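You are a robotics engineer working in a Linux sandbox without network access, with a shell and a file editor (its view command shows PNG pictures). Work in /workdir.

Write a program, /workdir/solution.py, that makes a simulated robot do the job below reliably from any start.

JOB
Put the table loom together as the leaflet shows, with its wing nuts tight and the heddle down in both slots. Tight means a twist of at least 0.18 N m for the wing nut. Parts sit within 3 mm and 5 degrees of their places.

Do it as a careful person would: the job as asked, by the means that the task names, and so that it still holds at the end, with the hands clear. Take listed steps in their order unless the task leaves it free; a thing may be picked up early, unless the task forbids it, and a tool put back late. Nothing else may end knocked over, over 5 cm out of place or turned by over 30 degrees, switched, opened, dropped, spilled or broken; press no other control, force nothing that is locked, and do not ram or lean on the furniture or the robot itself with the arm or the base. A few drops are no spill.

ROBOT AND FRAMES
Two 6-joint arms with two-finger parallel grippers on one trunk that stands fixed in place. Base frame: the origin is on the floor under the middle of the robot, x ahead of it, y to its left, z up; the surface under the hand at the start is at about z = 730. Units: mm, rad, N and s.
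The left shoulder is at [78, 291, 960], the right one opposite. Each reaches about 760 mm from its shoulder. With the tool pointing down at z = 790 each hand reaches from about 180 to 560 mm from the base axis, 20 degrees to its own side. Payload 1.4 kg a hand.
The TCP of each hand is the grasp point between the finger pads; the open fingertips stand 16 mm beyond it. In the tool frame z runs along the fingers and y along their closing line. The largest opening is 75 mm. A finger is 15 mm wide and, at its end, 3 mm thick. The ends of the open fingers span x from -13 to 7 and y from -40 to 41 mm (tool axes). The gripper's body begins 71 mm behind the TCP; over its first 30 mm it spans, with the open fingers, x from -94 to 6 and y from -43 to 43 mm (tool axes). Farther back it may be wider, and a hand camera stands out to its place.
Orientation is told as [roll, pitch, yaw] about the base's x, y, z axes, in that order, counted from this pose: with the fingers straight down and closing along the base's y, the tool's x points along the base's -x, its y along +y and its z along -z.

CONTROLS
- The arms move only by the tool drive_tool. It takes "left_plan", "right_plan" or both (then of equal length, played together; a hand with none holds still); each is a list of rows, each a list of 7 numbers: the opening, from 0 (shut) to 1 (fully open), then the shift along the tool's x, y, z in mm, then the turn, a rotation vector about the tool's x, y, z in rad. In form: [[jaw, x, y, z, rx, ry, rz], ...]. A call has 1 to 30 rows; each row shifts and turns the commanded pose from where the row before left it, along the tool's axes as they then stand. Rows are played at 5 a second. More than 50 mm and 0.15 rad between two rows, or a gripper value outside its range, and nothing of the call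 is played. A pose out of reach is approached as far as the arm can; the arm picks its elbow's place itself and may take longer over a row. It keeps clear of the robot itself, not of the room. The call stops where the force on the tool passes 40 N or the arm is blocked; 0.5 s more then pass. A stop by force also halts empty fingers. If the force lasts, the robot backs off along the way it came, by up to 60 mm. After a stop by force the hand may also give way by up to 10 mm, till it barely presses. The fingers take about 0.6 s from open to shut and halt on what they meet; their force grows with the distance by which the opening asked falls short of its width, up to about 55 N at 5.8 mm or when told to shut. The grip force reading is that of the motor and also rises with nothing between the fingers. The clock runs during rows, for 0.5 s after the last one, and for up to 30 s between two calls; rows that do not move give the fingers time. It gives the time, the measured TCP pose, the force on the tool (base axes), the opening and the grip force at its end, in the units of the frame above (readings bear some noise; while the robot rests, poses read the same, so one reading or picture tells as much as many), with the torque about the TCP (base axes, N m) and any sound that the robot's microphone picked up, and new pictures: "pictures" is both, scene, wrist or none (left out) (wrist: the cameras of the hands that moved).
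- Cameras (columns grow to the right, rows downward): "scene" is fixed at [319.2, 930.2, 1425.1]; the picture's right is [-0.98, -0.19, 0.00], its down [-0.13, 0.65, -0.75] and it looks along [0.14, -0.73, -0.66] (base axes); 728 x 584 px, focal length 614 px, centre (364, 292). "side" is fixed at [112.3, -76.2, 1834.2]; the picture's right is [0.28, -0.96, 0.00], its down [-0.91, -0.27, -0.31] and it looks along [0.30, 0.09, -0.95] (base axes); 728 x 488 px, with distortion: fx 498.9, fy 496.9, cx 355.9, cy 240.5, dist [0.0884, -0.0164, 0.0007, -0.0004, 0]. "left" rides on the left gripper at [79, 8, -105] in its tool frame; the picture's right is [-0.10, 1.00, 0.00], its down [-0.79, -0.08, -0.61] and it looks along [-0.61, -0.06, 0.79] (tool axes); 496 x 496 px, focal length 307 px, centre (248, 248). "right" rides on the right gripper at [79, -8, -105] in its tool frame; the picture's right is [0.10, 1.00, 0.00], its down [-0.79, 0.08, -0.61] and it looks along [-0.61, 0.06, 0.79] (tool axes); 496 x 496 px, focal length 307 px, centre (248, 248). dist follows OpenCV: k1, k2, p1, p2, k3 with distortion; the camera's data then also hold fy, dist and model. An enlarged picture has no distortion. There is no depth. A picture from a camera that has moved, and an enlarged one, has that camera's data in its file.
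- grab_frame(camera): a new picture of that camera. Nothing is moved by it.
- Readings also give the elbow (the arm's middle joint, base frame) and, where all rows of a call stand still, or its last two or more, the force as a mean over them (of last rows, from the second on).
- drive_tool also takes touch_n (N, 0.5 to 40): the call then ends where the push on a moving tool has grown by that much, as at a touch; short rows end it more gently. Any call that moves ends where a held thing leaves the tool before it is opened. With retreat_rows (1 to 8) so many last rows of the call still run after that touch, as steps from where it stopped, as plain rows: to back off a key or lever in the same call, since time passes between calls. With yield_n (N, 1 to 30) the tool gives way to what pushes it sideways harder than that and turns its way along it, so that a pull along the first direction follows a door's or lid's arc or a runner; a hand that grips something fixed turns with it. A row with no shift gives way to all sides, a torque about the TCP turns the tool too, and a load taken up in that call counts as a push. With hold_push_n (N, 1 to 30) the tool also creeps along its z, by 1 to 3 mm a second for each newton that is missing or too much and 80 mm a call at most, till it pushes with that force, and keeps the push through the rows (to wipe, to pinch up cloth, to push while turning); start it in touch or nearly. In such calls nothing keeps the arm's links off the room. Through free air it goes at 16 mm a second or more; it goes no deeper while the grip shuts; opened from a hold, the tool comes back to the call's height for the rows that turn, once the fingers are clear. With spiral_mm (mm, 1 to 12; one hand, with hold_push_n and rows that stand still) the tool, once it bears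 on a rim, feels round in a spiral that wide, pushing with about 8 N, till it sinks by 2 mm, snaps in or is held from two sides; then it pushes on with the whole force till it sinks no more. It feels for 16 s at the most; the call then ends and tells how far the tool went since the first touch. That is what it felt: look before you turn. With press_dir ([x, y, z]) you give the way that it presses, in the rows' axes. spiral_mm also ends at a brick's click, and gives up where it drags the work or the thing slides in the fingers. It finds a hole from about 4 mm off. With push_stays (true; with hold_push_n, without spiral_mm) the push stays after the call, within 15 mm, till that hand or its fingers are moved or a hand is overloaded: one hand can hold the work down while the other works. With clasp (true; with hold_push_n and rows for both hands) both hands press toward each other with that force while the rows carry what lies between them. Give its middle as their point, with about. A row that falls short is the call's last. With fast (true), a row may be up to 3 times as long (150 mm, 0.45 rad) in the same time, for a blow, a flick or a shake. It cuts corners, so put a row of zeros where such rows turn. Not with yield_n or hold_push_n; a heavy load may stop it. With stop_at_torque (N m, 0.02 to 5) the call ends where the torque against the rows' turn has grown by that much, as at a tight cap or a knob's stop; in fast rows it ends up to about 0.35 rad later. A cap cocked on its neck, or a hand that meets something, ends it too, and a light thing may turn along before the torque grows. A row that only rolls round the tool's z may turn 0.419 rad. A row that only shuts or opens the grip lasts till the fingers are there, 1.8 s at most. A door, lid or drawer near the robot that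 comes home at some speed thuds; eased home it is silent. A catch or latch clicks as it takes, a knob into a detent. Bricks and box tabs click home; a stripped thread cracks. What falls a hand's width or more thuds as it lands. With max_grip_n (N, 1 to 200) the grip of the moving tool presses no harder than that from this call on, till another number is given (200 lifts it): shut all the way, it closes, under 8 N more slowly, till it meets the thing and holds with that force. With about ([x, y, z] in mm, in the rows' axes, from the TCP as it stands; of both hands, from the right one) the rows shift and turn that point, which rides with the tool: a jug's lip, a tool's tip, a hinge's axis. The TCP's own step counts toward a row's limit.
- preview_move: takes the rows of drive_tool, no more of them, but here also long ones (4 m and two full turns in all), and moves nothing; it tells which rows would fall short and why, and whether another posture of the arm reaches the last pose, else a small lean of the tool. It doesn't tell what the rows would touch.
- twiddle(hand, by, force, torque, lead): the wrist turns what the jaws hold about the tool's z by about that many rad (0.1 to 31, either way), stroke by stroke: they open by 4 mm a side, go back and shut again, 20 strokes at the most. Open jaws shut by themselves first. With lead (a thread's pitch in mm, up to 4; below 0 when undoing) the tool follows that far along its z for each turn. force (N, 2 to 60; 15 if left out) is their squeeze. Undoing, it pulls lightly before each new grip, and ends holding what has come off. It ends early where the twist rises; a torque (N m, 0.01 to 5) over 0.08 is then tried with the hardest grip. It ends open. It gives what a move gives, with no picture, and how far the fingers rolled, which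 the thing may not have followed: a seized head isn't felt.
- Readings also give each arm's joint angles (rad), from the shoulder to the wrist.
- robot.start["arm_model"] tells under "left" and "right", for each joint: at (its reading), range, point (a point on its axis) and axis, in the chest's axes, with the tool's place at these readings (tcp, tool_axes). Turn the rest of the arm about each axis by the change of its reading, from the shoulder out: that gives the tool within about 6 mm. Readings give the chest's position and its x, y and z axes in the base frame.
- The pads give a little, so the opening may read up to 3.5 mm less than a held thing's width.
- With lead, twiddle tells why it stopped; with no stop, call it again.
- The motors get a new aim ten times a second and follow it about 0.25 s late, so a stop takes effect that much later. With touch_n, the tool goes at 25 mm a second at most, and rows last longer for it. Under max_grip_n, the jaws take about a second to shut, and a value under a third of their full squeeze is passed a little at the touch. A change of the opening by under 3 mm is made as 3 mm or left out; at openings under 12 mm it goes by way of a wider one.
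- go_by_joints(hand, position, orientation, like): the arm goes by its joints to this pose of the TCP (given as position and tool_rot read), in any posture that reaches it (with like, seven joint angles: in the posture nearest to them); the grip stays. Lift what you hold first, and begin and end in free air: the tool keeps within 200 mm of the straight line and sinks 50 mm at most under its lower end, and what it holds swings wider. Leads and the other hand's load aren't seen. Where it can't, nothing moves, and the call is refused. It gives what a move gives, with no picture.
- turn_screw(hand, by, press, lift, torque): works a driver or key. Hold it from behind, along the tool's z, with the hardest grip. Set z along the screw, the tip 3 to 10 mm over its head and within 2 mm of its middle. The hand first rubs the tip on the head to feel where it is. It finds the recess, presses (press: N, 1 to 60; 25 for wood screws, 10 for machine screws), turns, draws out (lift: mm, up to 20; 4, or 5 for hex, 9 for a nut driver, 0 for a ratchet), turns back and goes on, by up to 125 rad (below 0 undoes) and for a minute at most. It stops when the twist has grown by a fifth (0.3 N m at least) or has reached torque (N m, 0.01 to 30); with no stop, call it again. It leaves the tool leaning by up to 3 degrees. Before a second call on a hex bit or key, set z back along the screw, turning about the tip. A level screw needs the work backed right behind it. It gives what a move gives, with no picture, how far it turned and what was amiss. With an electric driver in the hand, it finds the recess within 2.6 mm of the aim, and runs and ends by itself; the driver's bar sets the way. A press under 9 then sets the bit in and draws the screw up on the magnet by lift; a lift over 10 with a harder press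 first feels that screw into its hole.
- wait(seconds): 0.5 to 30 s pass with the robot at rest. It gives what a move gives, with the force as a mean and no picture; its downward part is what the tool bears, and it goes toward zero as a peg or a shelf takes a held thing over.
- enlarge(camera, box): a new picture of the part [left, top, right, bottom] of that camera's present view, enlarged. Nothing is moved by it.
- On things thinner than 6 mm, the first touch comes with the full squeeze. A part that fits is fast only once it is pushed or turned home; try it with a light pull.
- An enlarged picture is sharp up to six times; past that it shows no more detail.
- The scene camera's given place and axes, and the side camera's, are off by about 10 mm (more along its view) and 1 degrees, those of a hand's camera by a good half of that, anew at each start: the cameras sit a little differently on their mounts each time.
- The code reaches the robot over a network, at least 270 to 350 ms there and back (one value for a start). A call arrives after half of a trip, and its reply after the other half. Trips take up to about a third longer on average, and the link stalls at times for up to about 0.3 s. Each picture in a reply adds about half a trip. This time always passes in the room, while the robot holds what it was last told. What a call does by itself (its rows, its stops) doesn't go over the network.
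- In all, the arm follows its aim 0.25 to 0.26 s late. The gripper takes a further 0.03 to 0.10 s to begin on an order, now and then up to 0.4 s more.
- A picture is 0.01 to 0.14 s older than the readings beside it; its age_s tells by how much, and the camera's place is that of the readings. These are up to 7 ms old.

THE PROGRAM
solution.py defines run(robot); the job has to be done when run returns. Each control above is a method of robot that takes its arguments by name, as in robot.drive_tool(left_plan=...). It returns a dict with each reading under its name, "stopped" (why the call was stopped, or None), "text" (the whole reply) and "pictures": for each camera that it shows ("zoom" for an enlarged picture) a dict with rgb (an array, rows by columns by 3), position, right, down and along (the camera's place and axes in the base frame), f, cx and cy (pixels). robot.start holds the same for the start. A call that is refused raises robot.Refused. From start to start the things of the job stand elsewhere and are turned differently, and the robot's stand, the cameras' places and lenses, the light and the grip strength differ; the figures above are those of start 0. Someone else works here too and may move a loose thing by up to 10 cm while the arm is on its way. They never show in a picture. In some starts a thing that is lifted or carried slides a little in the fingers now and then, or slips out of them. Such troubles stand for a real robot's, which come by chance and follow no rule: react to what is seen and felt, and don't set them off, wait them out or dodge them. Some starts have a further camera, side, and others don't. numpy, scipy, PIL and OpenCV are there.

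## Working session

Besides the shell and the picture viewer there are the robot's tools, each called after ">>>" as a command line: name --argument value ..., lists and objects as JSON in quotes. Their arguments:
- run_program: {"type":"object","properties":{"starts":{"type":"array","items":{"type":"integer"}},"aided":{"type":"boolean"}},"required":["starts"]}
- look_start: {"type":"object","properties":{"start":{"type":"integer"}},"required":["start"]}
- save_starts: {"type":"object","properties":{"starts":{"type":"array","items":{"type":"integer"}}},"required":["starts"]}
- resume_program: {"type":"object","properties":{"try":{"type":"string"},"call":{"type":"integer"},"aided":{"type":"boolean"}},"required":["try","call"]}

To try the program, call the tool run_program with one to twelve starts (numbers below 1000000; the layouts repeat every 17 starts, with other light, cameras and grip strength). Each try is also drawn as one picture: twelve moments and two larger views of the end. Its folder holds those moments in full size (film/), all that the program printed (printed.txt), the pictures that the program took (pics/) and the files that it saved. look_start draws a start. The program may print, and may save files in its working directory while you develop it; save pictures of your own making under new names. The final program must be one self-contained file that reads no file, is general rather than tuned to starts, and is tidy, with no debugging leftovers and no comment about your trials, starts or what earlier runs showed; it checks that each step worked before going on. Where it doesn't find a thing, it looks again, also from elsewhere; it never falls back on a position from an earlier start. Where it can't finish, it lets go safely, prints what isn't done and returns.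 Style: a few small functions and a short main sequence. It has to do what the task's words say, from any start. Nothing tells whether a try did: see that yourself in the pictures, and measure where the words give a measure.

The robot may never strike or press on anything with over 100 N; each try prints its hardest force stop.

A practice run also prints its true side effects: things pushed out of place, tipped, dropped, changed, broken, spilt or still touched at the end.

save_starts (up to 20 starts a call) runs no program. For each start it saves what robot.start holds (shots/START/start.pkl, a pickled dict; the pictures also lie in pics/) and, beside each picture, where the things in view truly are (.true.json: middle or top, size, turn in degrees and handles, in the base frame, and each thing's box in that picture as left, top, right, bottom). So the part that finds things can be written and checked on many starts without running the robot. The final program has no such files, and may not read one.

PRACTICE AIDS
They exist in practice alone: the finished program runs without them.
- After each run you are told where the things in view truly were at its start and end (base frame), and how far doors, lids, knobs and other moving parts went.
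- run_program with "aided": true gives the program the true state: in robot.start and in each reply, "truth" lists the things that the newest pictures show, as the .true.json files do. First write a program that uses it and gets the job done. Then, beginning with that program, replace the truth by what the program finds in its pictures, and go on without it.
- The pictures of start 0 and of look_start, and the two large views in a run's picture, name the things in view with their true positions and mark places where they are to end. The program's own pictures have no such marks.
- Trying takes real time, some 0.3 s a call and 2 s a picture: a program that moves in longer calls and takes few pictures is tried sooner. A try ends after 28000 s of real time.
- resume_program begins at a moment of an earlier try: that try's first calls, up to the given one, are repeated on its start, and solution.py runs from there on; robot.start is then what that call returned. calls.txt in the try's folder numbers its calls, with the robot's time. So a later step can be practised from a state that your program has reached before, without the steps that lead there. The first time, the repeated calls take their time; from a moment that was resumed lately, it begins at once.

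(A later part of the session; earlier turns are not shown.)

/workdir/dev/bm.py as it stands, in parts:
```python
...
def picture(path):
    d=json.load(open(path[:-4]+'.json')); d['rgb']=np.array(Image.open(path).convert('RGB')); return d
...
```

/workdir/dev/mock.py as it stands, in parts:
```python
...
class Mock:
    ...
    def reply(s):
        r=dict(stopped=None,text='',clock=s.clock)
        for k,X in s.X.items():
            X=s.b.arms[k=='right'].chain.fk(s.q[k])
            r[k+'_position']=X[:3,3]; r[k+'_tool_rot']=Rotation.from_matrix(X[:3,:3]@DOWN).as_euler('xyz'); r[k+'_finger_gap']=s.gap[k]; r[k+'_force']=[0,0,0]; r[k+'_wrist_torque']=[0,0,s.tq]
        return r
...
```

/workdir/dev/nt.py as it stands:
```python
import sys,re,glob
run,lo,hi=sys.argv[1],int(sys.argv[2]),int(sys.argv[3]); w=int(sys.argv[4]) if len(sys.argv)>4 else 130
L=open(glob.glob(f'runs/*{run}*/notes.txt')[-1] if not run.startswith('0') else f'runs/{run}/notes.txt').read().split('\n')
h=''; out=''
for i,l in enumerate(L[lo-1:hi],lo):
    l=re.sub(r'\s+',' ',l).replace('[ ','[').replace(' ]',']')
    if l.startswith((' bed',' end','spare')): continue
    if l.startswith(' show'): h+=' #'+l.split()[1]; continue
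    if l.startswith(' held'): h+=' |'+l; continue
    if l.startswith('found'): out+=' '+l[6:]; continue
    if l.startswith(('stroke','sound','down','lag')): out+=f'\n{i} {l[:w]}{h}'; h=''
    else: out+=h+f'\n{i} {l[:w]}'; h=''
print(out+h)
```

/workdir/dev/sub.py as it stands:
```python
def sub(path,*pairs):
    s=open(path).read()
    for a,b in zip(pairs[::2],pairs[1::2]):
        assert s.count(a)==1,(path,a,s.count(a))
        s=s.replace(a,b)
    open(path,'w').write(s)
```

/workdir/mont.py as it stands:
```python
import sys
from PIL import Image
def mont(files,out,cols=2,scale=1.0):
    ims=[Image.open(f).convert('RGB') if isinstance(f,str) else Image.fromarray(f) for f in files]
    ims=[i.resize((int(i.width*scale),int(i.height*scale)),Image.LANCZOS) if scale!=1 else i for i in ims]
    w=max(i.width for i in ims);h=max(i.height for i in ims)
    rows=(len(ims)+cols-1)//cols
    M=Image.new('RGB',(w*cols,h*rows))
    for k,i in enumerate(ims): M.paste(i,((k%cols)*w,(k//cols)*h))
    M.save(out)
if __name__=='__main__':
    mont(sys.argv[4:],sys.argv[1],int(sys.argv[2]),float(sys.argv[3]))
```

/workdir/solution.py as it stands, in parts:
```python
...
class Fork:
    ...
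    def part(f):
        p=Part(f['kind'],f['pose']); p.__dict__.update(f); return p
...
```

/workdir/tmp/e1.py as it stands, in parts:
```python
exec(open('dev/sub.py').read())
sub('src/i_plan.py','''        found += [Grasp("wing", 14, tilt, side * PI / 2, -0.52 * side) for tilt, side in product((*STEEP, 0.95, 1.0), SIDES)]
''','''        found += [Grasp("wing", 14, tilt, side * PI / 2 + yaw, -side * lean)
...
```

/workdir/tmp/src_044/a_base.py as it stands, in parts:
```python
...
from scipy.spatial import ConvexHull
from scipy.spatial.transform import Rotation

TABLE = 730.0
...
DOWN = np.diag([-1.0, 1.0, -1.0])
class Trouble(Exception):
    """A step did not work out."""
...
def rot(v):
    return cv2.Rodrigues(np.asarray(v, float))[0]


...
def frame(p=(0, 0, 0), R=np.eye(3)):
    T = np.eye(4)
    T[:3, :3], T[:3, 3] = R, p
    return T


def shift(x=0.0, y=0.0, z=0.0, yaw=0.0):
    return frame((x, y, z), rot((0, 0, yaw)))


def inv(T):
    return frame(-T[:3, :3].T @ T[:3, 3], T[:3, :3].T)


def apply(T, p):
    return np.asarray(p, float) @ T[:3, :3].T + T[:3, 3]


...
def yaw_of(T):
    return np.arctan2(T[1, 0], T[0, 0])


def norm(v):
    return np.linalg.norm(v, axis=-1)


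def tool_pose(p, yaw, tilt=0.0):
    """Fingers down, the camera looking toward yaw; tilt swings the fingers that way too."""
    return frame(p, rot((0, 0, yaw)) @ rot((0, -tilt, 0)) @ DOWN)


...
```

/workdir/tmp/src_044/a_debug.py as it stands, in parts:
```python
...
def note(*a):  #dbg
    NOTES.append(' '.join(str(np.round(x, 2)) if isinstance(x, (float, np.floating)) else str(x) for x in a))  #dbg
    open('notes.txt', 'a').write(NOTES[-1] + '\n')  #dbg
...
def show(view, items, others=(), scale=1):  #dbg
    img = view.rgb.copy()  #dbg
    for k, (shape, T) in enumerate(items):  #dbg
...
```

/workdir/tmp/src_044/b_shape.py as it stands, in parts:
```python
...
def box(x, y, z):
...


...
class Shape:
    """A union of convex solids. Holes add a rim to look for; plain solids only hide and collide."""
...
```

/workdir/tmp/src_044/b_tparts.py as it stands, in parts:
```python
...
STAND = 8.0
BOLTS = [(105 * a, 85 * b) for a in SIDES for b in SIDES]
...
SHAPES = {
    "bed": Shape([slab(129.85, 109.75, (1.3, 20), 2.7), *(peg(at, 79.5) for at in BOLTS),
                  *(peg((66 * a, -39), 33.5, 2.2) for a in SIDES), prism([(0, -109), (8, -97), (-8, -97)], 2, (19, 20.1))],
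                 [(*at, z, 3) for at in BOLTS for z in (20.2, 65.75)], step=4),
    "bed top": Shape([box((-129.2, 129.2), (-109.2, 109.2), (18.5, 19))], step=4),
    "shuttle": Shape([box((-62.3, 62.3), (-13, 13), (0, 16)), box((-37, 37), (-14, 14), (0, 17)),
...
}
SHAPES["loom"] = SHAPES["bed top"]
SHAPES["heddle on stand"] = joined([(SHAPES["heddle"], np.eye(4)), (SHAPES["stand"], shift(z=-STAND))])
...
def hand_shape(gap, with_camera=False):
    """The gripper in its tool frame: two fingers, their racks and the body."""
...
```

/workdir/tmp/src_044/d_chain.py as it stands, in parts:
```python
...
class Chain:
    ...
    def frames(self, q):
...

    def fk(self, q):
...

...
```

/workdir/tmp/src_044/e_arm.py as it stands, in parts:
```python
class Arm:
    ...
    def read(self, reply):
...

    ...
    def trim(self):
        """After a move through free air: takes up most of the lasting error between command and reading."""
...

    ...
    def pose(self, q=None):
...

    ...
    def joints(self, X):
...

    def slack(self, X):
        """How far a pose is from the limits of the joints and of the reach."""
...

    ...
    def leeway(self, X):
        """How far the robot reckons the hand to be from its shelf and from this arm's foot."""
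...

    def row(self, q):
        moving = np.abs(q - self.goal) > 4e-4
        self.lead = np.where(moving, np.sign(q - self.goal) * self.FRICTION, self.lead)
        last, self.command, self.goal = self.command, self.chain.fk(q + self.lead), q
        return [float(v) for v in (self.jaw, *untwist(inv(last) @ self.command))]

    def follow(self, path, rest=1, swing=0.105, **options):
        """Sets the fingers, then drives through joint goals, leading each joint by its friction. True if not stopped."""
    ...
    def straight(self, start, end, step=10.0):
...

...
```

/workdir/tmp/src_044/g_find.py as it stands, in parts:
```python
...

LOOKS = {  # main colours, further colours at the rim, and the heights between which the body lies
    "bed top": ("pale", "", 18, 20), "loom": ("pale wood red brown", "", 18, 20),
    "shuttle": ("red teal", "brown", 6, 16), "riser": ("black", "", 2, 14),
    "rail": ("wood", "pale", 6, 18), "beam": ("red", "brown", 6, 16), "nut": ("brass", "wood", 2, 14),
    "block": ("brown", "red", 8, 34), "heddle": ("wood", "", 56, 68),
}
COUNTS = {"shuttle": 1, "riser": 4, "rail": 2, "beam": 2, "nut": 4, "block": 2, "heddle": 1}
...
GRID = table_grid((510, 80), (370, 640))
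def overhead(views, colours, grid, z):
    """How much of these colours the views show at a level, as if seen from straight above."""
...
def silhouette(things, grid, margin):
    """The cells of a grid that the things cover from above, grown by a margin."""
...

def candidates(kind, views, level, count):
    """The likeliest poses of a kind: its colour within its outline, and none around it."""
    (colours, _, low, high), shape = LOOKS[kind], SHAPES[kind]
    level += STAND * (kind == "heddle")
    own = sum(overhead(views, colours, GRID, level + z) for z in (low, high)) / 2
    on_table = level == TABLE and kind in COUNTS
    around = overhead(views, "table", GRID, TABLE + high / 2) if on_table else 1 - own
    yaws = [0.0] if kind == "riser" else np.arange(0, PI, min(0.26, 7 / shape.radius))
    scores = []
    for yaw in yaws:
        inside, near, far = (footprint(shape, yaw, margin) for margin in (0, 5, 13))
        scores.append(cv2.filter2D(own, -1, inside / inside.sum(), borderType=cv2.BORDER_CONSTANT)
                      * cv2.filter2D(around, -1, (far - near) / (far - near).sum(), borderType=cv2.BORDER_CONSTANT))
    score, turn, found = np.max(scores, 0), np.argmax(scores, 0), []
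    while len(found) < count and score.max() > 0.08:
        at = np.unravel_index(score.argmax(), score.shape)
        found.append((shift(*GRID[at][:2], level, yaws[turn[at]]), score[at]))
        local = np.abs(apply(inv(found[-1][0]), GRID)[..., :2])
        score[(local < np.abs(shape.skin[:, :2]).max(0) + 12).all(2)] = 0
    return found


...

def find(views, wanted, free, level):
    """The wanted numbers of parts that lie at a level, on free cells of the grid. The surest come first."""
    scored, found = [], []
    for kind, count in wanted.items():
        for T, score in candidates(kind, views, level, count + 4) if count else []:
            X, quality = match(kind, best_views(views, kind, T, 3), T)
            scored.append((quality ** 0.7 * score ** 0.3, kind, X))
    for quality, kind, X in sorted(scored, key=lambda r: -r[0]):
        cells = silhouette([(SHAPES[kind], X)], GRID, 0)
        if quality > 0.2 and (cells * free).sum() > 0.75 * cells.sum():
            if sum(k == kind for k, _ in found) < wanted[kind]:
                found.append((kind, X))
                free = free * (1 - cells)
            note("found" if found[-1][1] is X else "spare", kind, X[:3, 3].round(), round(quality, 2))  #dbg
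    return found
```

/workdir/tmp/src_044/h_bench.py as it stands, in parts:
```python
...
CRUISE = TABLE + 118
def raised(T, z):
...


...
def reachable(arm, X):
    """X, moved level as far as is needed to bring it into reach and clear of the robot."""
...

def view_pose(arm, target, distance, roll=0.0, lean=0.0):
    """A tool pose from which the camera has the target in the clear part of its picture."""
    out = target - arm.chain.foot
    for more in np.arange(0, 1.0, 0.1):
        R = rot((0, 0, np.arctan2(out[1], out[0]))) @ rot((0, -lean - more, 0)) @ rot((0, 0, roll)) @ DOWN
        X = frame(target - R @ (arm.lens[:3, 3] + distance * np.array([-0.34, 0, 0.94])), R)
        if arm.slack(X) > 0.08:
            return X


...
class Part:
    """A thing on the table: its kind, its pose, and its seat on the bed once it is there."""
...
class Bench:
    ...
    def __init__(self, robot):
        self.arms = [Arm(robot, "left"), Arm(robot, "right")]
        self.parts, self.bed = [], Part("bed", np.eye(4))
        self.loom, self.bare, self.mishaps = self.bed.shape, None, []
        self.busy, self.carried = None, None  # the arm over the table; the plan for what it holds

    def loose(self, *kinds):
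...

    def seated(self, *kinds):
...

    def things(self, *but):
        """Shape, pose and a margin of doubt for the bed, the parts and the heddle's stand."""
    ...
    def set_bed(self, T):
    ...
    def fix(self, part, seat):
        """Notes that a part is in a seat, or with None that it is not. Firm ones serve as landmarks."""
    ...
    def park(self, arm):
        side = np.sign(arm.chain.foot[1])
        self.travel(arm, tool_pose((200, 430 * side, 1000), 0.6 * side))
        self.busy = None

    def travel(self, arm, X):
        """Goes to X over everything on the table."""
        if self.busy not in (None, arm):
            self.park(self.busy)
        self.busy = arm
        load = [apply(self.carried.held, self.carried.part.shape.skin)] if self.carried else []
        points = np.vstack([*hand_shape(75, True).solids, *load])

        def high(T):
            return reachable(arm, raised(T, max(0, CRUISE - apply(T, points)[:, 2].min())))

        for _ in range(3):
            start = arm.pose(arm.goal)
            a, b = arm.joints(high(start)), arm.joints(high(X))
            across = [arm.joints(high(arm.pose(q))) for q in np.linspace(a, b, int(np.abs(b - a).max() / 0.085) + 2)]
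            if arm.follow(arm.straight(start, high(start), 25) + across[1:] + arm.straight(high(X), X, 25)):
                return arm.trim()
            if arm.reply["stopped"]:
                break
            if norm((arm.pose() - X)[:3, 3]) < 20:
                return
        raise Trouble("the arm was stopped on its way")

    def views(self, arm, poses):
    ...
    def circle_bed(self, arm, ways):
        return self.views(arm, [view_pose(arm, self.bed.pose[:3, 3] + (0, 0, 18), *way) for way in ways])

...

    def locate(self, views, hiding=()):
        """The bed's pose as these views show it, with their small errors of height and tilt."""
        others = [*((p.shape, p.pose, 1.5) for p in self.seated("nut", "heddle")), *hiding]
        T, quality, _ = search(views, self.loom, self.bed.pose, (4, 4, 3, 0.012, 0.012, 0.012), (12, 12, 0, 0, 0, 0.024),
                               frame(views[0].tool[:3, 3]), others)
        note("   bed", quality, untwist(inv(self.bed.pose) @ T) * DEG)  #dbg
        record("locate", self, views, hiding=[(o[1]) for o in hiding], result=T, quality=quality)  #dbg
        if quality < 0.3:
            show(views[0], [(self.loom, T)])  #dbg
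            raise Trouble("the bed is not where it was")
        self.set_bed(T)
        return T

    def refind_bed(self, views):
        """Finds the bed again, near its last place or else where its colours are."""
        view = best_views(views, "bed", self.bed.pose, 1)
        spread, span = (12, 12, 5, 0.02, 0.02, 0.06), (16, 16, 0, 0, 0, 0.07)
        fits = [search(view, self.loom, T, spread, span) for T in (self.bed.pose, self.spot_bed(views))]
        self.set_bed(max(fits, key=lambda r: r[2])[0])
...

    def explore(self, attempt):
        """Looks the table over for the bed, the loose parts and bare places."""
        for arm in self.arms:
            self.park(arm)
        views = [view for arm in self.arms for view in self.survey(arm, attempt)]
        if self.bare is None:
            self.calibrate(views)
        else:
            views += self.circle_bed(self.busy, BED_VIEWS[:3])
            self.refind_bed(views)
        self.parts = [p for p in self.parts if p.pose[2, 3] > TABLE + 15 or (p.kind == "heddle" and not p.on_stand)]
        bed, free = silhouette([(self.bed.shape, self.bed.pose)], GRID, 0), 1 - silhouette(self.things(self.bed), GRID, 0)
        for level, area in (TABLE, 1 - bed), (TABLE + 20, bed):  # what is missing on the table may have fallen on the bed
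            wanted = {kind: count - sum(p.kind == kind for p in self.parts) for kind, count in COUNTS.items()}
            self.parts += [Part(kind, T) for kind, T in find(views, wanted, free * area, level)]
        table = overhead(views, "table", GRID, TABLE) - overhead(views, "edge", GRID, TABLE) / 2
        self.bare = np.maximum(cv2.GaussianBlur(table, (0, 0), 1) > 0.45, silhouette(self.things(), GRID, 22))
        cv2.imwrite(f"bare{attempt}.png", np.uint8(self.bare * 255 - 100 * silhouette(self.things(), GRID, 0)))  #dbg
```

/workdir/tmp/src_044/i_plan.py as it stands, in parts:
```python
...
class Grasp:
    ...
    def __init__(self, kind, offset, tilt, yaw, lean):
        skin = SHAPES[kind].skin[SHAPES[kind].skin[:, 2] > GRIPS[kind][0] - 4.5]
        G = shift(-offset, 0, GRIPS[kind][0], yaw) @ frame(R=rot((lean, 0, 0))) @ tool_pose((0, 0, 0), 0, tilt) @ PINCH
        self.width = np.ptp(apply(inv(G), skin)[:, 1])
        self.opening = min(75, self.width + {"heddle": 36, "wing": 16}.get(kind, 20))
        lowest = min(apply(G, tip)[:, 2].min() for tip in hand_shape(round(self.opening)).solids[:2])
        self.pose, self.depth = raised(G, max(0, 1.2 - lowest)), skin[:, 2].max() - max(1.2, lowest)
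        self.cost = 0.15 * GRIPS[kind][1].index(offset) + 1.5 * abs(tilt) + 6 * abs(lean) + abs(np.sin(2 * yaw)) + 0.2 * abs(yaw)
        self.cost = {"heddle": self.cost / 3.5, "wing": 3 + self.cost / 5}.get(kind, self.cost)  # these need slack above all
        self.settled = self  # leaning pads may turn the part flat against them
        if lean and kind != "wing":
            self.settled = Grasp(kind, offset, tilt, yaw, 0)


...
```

```bash
cd /workdir; python dev/nt.py 044_start1766 1 3; python dev/nt.py 044_start1766 23 28; python dev/nt.py 044_start1766 49 56;  python dev/nt.py 044_start1766 580 600; grep -m1 TROUBLE runs/044_start1766/notes.txt; python dev/nt.py 044_start1764 573 626 | cut -c1-220; python mont.py tmp/a.png 3 0.9 runs/044_start1766/show_001.jpg runs/044_start1766/show_127.jpg runs/044_start1766/show_128.jpg runs/044_start1764/show_126.jpg runs/044_start1764/show_128.jpg runs/044_start1764/show_129.jpg
```

```text
1 bed [382.27 92.22] -89.39 19
2 bed [382.28 92.29] -89.39 19
3 bed [382.28 92.3] -89.39 19

23 PLAN block right [234. -23.] [320. -140. 730.] 0.31 0.19 call 52 t 7625.99
24 inspect block [-0.49 1.88 -0.85] -0.41 0.65 0.65 #1
26 inspect block [0.08 -0.44 0.68] -0.13 0.26 0.26 #2
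28 TROUBLE the block is not where it should be call 62 bed[370, 89, 770] -90/0; riser[273, -96, 737] -165/0; riser[347, -183, 737] -1

49 PLAN block right [235. -22.] [300. -160. 730.] 0.3 0.45 call 98 t 7721.74
50 inspect block [1.16 0.98 -1.3] 0.4 0.72 0.66 #3
52 inspect block [-1.38 0.81 -0.48] 0.09 0.73 0.68 #4
54 at grasp [-1.16 0.49 -1.01] [-0.73 -0.99 -0.34] F [1.3, 0.6, 2.1]
55 gripped 21.2 22.0
56 lifted 21.2

580 nut 0.57 -0.41 -97.04 ['nut[451, -18, 807] 83/0']
581 PLAN nut right [582. -293.] [295. 195. 804.] 0.68 1.19 call 653 t 9150.77
582 inspect nut [-0.13 0.06 -10.09] -3.25 0.01 0.01 #127
584 TROUBLE the nut is not where it should be call 659 bed[367, 88, 770] -91/0; riser[284, 194, 757] -119/0; riser[454, 192, 757] -82/ heddle [547. 150. 738.] 0.65 block [288. -284. 730.] 0.6 block [300. -160. 730.] 0.54 nut [582. -292. 730.] 0.46
591 PLAN nut right [582. -292.] [295. 197. 804.] 0.6 1.52 call 695 t 9226.25
592 inspect nut [-7.14 -5.99 -0.89] -82.57 0.14 0.01 #128
594 TROUBLE the nut is not where it should be call 698 bed[367, 88, 770] -91/0; riser[284, 194, 757] -119/0; riser[454, 192, 757] -82/
595 END bed[367, 88, 770] -91/0; riser[284, 194, 757] -119/0; riser[454, 192, 757] -82/0; riser[281, -17, 757] 45/0; riser[452, -18, 7
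596 
TROUBLE the block is not where it should be call 62 bed[370, 89, 770] -90/0; riser[273, -96, 737] -165/0; riser[347, -183, 737] -114/0; riser[438, -367, 737] 69/0; riser[411, -207, 737] 169/0; rail[352, 393, 746] -88/0; rail[313, 493, 746] -91/0; beam[361, 267, 741] 0/0; beam[337, 330, 741] -7/0; block[275, -285, 751] -36/0; block[222, -25, 751] 24/0; heddle[536, 145, 772] -80/0; shuttle[542, -187, 739] -55/0; nut[302, -401, 739] -78/0; nut[417, -144, 739] -72/0; nut[366, -125, 739] -117/0

573 PLAN nut right [442. -162.] [546. -7. 804.] 0.68 0.79 call 646 t 9004.83
574 inspect nut [3. 2.34 -1.64] -4.14 0.66 0.57 #126
576 inspect nut [-0.25 -1.57 -0.81] 0.41 0.61 0.5 #127
578 at grasp [-0.81 0.36 -1.99] [0.02 1.3 -2.43] F [-1.8, -1.3, 4.9]
579 gripped 13.2 14.66
580 lifted 13.2
584 lag [-0.15 1.31 -1.02] | held 0.52 [1.43 0.75 2.99 -0.39 -1.08 -1.14] 13.2 #128
588 stroke nut 0 [-0.49 0.82 -4.63 -0.36 -0.23 0.83] [-4.63 -4.63] F [1.4, 0.4, 5.0] err None | held 0.54 [3.43 0.47 0.64 -0.39 -0.24 -2.11] 13.2 #129
589 TROUBLE the nut is not in the hand call 666 bed[457, 102, 770] -92/0; riser[539, -6, 757] 75/0; riser[369, 0, 757] 30/0; riser[376 heddle [692. 72. 738.] 0.63 block [494. -258. 730.] 0.54 block [510. -141. 730.] 0.46
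597 PLAN nut right [448. -91.] [532. -14. 804.] 0.68 1.25 call 704 t 9113.56
598 inspect nut [-7.43 0.28 -3.63] -2.98 0.57 0.53 #130
600 inspect nut [-0.26 3.04 -1.89] 0.61 0.59 0.45 #131
602 at grasp [-1.45 2.26 -3.13] [-0.88 -0.62 -3.89] F [2.1, -0.4, 4.8]
603 inspect nut [-1.39 1.08 -3.11] 0.14 0.59 0.46 #132
605 at grasp [-1.65 1.78 -4.05] [-0.99 0.2 -3.25] F [-0.3, -0.3, 2.8]
606 inspect nut [0.63 -0.73 -2.63] -0.66 0.59 0.43 #133
608 at grasp [0.47 0.85 -3.6] [-1.13 1.65 -3.94] F [-0.9, -2.0, 3.9]
609 inspect nut [0.49 -0.39 -2.34] 0.37 0.56 0.46 #134
611 at grasp [0.27 -1.22 -3.43] [-1.42 0.44 -3.85] F [-0.6, -0.9, 4.3]
612 gripped 2.6 14.66
613 lifted 2.6
614 TROUBLE the nut is not in the hand call 723 bed[452, 98, 770] -94/0; riser[530, -13, 757] 73/0; riser[360, 0, 757] 28/0; riser[375 heddle [693. 71. 738.] 0.59 block [493. -258. 730.] 0.53 block [509. -144. 730.] 0.47
623 PLAN nut right [428. -112.] [532. -14. 804.] 0.68 0.76 call 762 t 9212.46
624 inspect nut [3.25 -1.48 8.26] -14.64 0.24 0.09 #135
626 TROUBLE the nut is not where it should be call 765 bed[452, 98, 770] -94/0; riser[530, -13, 757] 73/0; riser[360, 0, 757] 28/0; ri
```

View /workdir/tmp/a.png

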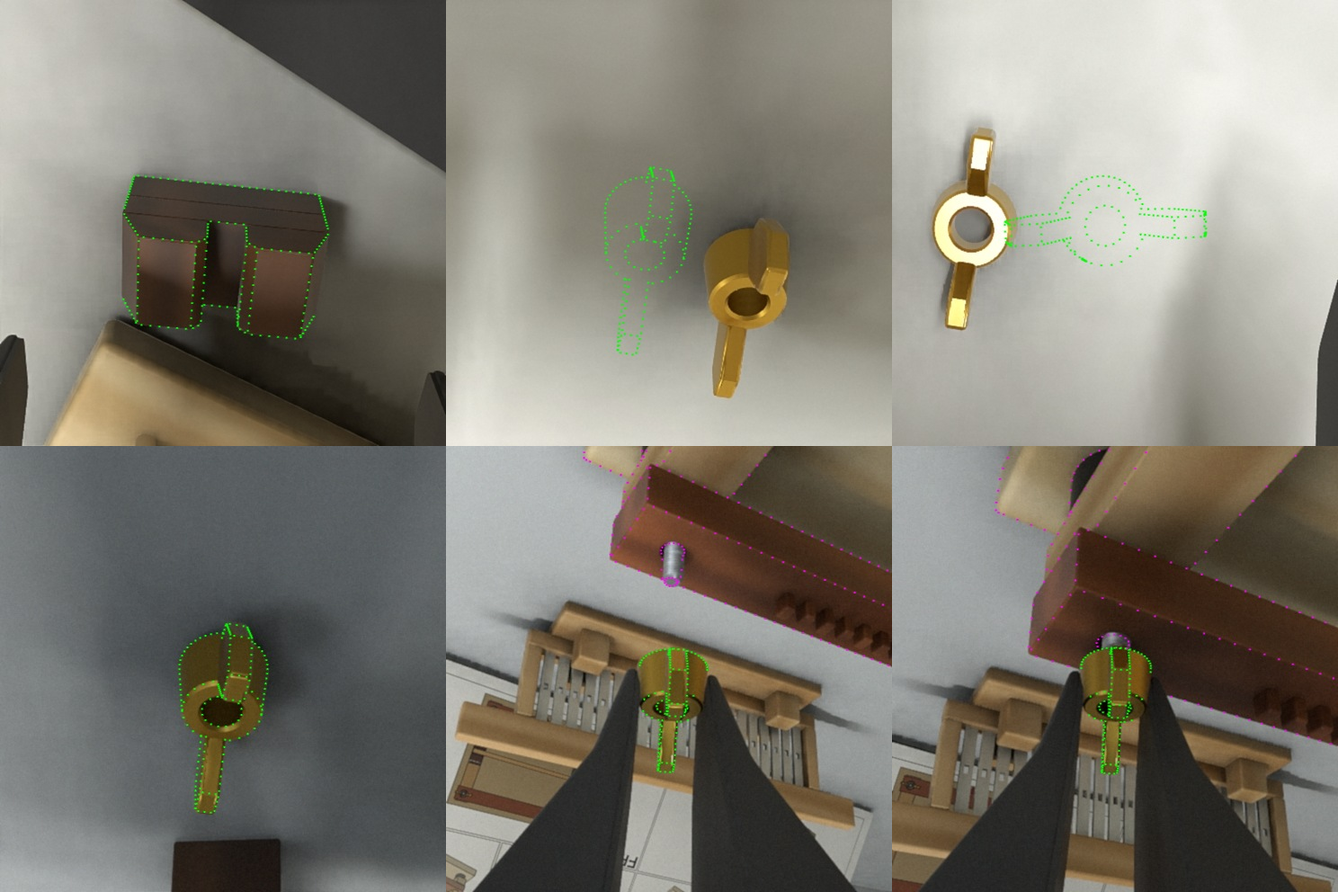

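```bash
cd /workdir; grep -h -A8 "held thing left" runs/044_start1763/replies.txt runs/044_start1754/replies.txt | grep finger_gap | head -5; grep -h "finger_gap" runs/044_start17*/replies.txt | awk '$2<5{print $2}' | sort -n | uniq -c | head -30
cat > tmp/ed1.py <<'EOF'
exec(open('dev/sub.py').read())
sub('src/h_bench.py',
'''def view_pose(arm, target, distance, roll=0.0, lean=0.0):
    """A tool pose from which the camera has the target in the clear part of its picture."""
    out = target - arm.chain.foot
    for more in np.arange(0, 1.0, 0.1):
        R = rot((0, 0, np.arctan2(out[1], out[0]))) @ rot((0, -lean - more, 0)) @ rot((0, 0, roll)) @ DOWN
        X = frame(target - R @ (arm.lens[:3, 3] + distance * np.array([-0.34, 0, 0.94])), R)
        if arm.slack(X) > 0.08:
            return X
''','''def aimed(arm, target, distance, turn, lean, roll=0.0):
    """A tool pose from which the camera has the target in the clear part of its picture."""
    out = target - arm.chain.foot
    R = rot((0, 0, np.arctan2(out[1], out[0]) + turn)) @ rot((0, -lean, 0)) @ rot((0, 0, roll)) @ DOWN
    return frame(target - R @ (arm.lens[:3, 3] + distance * np.array([-0.34, 0, 0.94])), R)


def top_pose(arm, target, distance, roll, lean):
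    """The steepest pose in reach for a look at the target, or None."""
    poses = (aimed(arm, target, distance, 0, lean + more, roll) for more in np.arange(0, 1.0, 0.1))
    return next((X for X in poses if arm.slack(X) > 0.08), None)


def side_pose(arm, T, other=None):
    """The best pose for a look at the long side of a part at T, clear of the other arm, or None."""
    target = T[:3, 3] + (0, 0, 20)
    body = np.vstack([other.bones(other.q) + (0, 0, z) for z in (-100, -50, 0, 50)]) if other else np.zeros((1, 3))

    def worth(X):
        ray = (X @ arm.lens)[:3, 3] - target
        gap = min(cdist(arm.bones(q), body).min() for q in np.linspace(arm.q, arm.joints(X), 6))
        return abs(ray @ T[:3, 1]) / norm(ray) - norm(ray) / 1000 + min(0, gap - 150) / 60

    poses = [aimed(arm, target, *way) for way in product((300, 370, 440), np.arange(-3, 4) * 0.3, (0, 0.2, 0.4, 0.6))]
    best = max((X for X in poses if arm.slack(X) > 0.1 and arm.leeway(X) > 10), key=worth, default=None)
    note("side pose", arm.side, None if best is None else (worth(best), best[:3, 3].round(), cdist(arm.bones(arm.joints(best)), body).min(), (apply(inv(T), (best @ arm.lens)[:3, 3])).round()))  #dbg
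    return best if best is not None and worth(best) > -0.2 else None


def home(arm):
    side = np.sign(arm.chain.foot[1])
    return tool_pose((200, 430 * side, 1000), 0.6 * side)


def cruise(arm, X, load=()):
    """Goes to X over everything on the table. The load is given as points in the tool frame."""
    points = np.vstack([*hand_shape(75, True).solids, *load])

    def high(T):
        return reachable(arm, raised(T, max(0, CRUISE - apply(T, points)[:, 2].min())))

    for _ in range(3):
        start = arm.pose(arm.goal)
        a, b = arm.joints(high(start)), arm.joints(high(X))
        across = [arm.joints(high(arm.pose(q))) for q in np.linspace(a, b, int(np.abs(b - a).max() / 0.085) + 2)]
        if arm.follow(arm.straight(start, high(start), 25) + across[1:] + arm.straight(high(X), X, 25)):
            return arm.trim()
        if arm.reply["stopped"]:
            break
        if norm((arm.pose() - X)[:3, 3]) < 20:
            return
    raise Trouble("the arm was stopped on its way")
''',
'''        self.busy, self.carried = None, None  # the arm over the table; the plan for what it holds
''','''        self.busy, self.carried = None, None  # the arm at work; the plan for what it holds
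        self.watcher = None  # the other arm, while it looks on
''',
'''        side = np.sign(arm.chain.foot[1])
        self.travel(arm, tool_pose((200, 430 * side, 1000), 0.6 * side))
        self.busy = None
''','''        self.travel(arm, home(arm))
        self.busy = None
''',
'''        """Goes to X over everything on the table."""
        if self.busy not in (None, arm):
            self.park(self.busy)
        self.busy = arm
        load = [apply(self.carried.held, self.carried.part.shape.skin)] if self.carried else []
        points = np.vstack([*hand_shape(75, True).solids, *load])

        def high(T):
            return reachable(arm, raised(T, max(0, CRUISE - apply(T, points)[:, 2].min())))

        for _ in range(3):
            start = arm.pose(arm.goal)
            a, b = arm.joints(high(start)), arm.joints(high(X))
            across = [arm.joints(high(arm.pose(q))) for q in np.linspace(a, b, int(np.abs(b - a).max() / 0.085) + 2)]
            if arm.follow(arm.straight(start, high(start), 25) + across[1:] + arm.straight(high(X), X, 25)):
                return arm.trim()
            if arm.reply["stopped"]:
                break
            if norm((arm.pose() - X)[:3, 3]) < 20:
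                return
        raise Trouble("the arm was stopped on its way")
''','''        """Goes to X once the other arm is out of the way."""
        watcher, self.watcher = self.watcher, None
        if watcher:
            cruise(watcher, home(watcher))
        if self.busy not in (None, arm):
            self.park(self.busy)
        self.busy = arm
        cruise(arm, X, [apply(self.carried.held, self.carried.part.shape.skin)] if self.carried else [])

    def watch(self, T):
        """Has the idle arm look on from the side at the long part that goes to T, if there is room for it."""
        arm = next(arm for arm in self.arms if arm is not self.busy)
        X = side_pose(arm, T, self.busy)
        if X is not None:
            self.watcher, arm.jaw = arm, 1.0
            cruise(arm, X)
''',
'''[view_pose(arm, self.bed.pose[:3, 3] + (0, 0, 18), *way)''','''[top_pose(arm, self.bed.pose[:3, 3] + (0, 0, 18), *way)''',
'''    def locate(self, views, hiding=()):
        """The bed's pose as these views show it, with their small errors of height and tilt."""
''','''    def see_loom(self, views, hiding=()):
        """The bed's pose as these views show it, with their small errors of height and tilt, or None."""
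''',
'''            show(views[0], [(self.loom, T)])  #dbg
            raise Trouble("the bed is not where it was")
        self.set_bed(T)
        return T
''','''            show(views[0], [(self.loom, T)])  #dbg
        return T if quality > 0.3 else None

    def locate(self, views, hiding=()):
        T = self.see_loom(views, hiding)
        if T is None:
            raise Trouble("the bed is not where it was")
        self.set_bed(T)
        return T
''',
'''        if quality < 0.3:
            show(''','''        if quality < 0.3:  #dbg
            show(''',
'''        for level, area in (TABLE, 1 - bed), (TABLE + 20, bed):  # what is missing on the table may have fallen on the bed
            wanted = {kind: count - sum(p.kind == kind for p in self.parts) for kind, count in COUNTS.items()}
            self.parts += [Part(kind, T) for kind, T in find(views, wanted, free * area, level)]
''','''''',
'''        bed, free = silhouette([(self.bed.shape, self.bed.pose)], GRID, 0), 1 - silhouette(self.things(self.bed), GRID, 0)
''','''        self.gather(views)
''',
'''    def explore(self, attempt):
''','''    def gather(self, views):
        """Finds the parts that are missing: on the table, else on the bed, and nuts also on the beams."""
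        def cover(parts, margin=0):
            return silhouette([(p.shape, p.pose) for p in parts], GRID, margin)

        for level, loosely in product((0, 20, 68), (False, True)):
            wanted = {kind: count - sum(p.kind == kind for p in self.parts) for kind, count in COUNTS.items()}
            area = (1 - silhouette(self.things(self.bed), GRID, 0)) * (cover([self.bed]) == (level > 0))
            if level == 68:
                wanted, area = {"nut": wanted["nut"]}, cover(self.seated("beam"), 14) * (1 - cover(self.seated("nut")))
            self.parts += [Part(kind, T) for kind, T in find(views, wanted, area, TABLE + level, loosely)]
        for nut, at in product(self.loose("nut"), BOLTS):
            on_bed = inv(self.bed.pose) @ nut.pose
            if norm(on_bed[:3, 3] - (*at, 68)) < 7:
                self.fix(nut, shift(*at, 72, yaw_of(on_bed)))

    def explore(self, attempt):
''')
sub('src/a_base.py','from scipy.spatial.transform','from scipy.spatial.distance import cdist\nfrom scipy.spatial.transform')
sub('src/e_arm.py','''    def row(self, q):
''','''    def bones(self, q):
        """Points along the arm from its elbow to its fingertips, and at its camera."""
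        corners = [F[:3, 3] for F in (*self.chain.frames(q)[2:5], self.chain.fk(q))]
        return np.vstack([*np.linspace(corners[:-1], corners[1:], 6), (self.chain.fk(q) @ self.lens)[:3, 3]])

    def row(self, q):
''')
sub('src/g_find.py',
'''def candidates(kind, views, level, count):
    """The likeliest poses of a kind: its colour within its outline, and none around it."""
    (colours, _, low, high), shape = LOOKS[kind], SHAPES[kind]
    level += STAND * (kind == "heddle")
    own = sum(overhead(views, colours, GRID, level + z) for z in (low, high)) / 2
''','''def candidates(kind, views, level, count, loosely=False):
    """The likeliest poses of a kind: its colour within its outline, and none around it."""
    (colours, further, low, high), shape = LOOKS[kind], SHAPES[kind]
    level += STAND * (kind == "heddle")
    own = sum(overhead(views, f"{colours} {further * loosely}", GRID, level + z) for z in (low, high)) / 2
''',
'''def find(views, wanted, free, level):''','''def find(views, wanted, free, level, loosely):''',
'''candidates(kind, views, level, count + 4) if count else []:''','''candidates(kind, views, level, count + 4, loosely) if count and free.any() else []:''',
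'''        if quality > 0.2 and''','''        if quality > (0.2 if loosely else 0.35) and''',
'''                free = free * (1 - cells)
''','''                free = free * (1 - silhouette([(SHAPES["heddle on stand" if kind == "heddle" else kind], X)], GRID, 0))
''',
'''"heddle": ("wood", "", 56, 68)''','''"heddle": ("wood", "pale", 56, 68)''',
'''main colours, further colours at the rim,''','''main colours, further ones in glare or shade,''')
sub('src/b_tparts.py','''SHAPES["loom"] =''','''SHELF = (Shape([box((0, 150), (-400, 400), (820, 858))], step=40), np.eye(4), 1.0)  # the robot's own; it may hide things
SHAPES["loom"] =''')
sub('src/i_plan.py','''        self.width = np.ptp(apply(inv(G), skin)[:, 1])
''','''        self.width, self.least = np.ptp(apply(inv(G), skin)[:, 1]), 0.8 * np.ptp(skin[:, 1])
''')
EOF
python tmp/ed1.py; python dev/nt.py 044_start1766 26 27; cat dev/lint.py | head -30; ls dev
```

```text
left_finger_gap: 0.0
left_finger_gap: 0.0
     10 0.0
     10 2.6
      1 2.8
      2 3.1
      1 3.4

26 inspect block [0.08 -0.44 0.68] -0.13 0.26 0.26 #2
import ast,builtins,symtable,sys
src=open(sys.argv[1] if len(sys.argv)>1 else '/workdir/solution.py').read()
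t=symtable.symtable(src,'s','exec')
top={s.get_name() for s in t.get_symbols() if s.is_assigned() or s.is_imported() or s.is_namespace()}
used=set()
def walk(t):
    for s in t.get_symbols():
        if s.is_global() and s.is_referenced():
            used.add(s.get_name())
            if s.get_name() not in top and not hasattr(builtins,s.get_name()): print('undefined',s.get_name(),'in',t.get_name())
        if t.get_type()=='function' and s.is_local() and not s.is_referenced() and not s.is_parameter() and s.get_name()!='_' and not any(s.get_name() in [x.get_name() for x in c.get_symbols()] for c in t.get_children()): print('unused local',s.get_name(),'in',t.get_name())
    for c in t.get_children(): walk(c)
walk(t)
print('unused top',top-used-{'run'})
b1.py
b10.py
b11.py
b12.py
b2.py
b3.py
b4.py
b5.py
b6.py
b7.py
b8.py
b9.py
bm.py
bn.py
c1.py
c2.py
g1.py
g2.py
g3.py
g4.py
g5.py
g6.py
g7.py
geo.py
h1.py
h10.py
h11.py
h12.py
h2.py
h3.py
h4.py
h5.py
h6.py
h7.py
h8.py
h9.py
hd1.py
hd2.py
hd3.py
hd4.py
hd5.py
hp1.py
hs1.py
k1.py
k2.py
k3.py
k4.py
k5.py
k6.py
k7.py
kin0.py
layouts.py
lib.py
lint.py
m1.py
m10.py
m2.py
m3.py
m4.py
m5.py
m6.py
m7.py
m8.py
m9.py
mk.sh
mock.py
mv1.py
nt.py
p1.py
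p2.py
pics.py
q1.py
r1.py
r2.py
r3.py
r4.py
rec.py
rp.py
s1.py
s2.py
save.py
sh.py
srch.py
sub.py
t1.py
t2.py
t3.py
t4.py
t5.py
vis0.py
z1.py
z2.py
```

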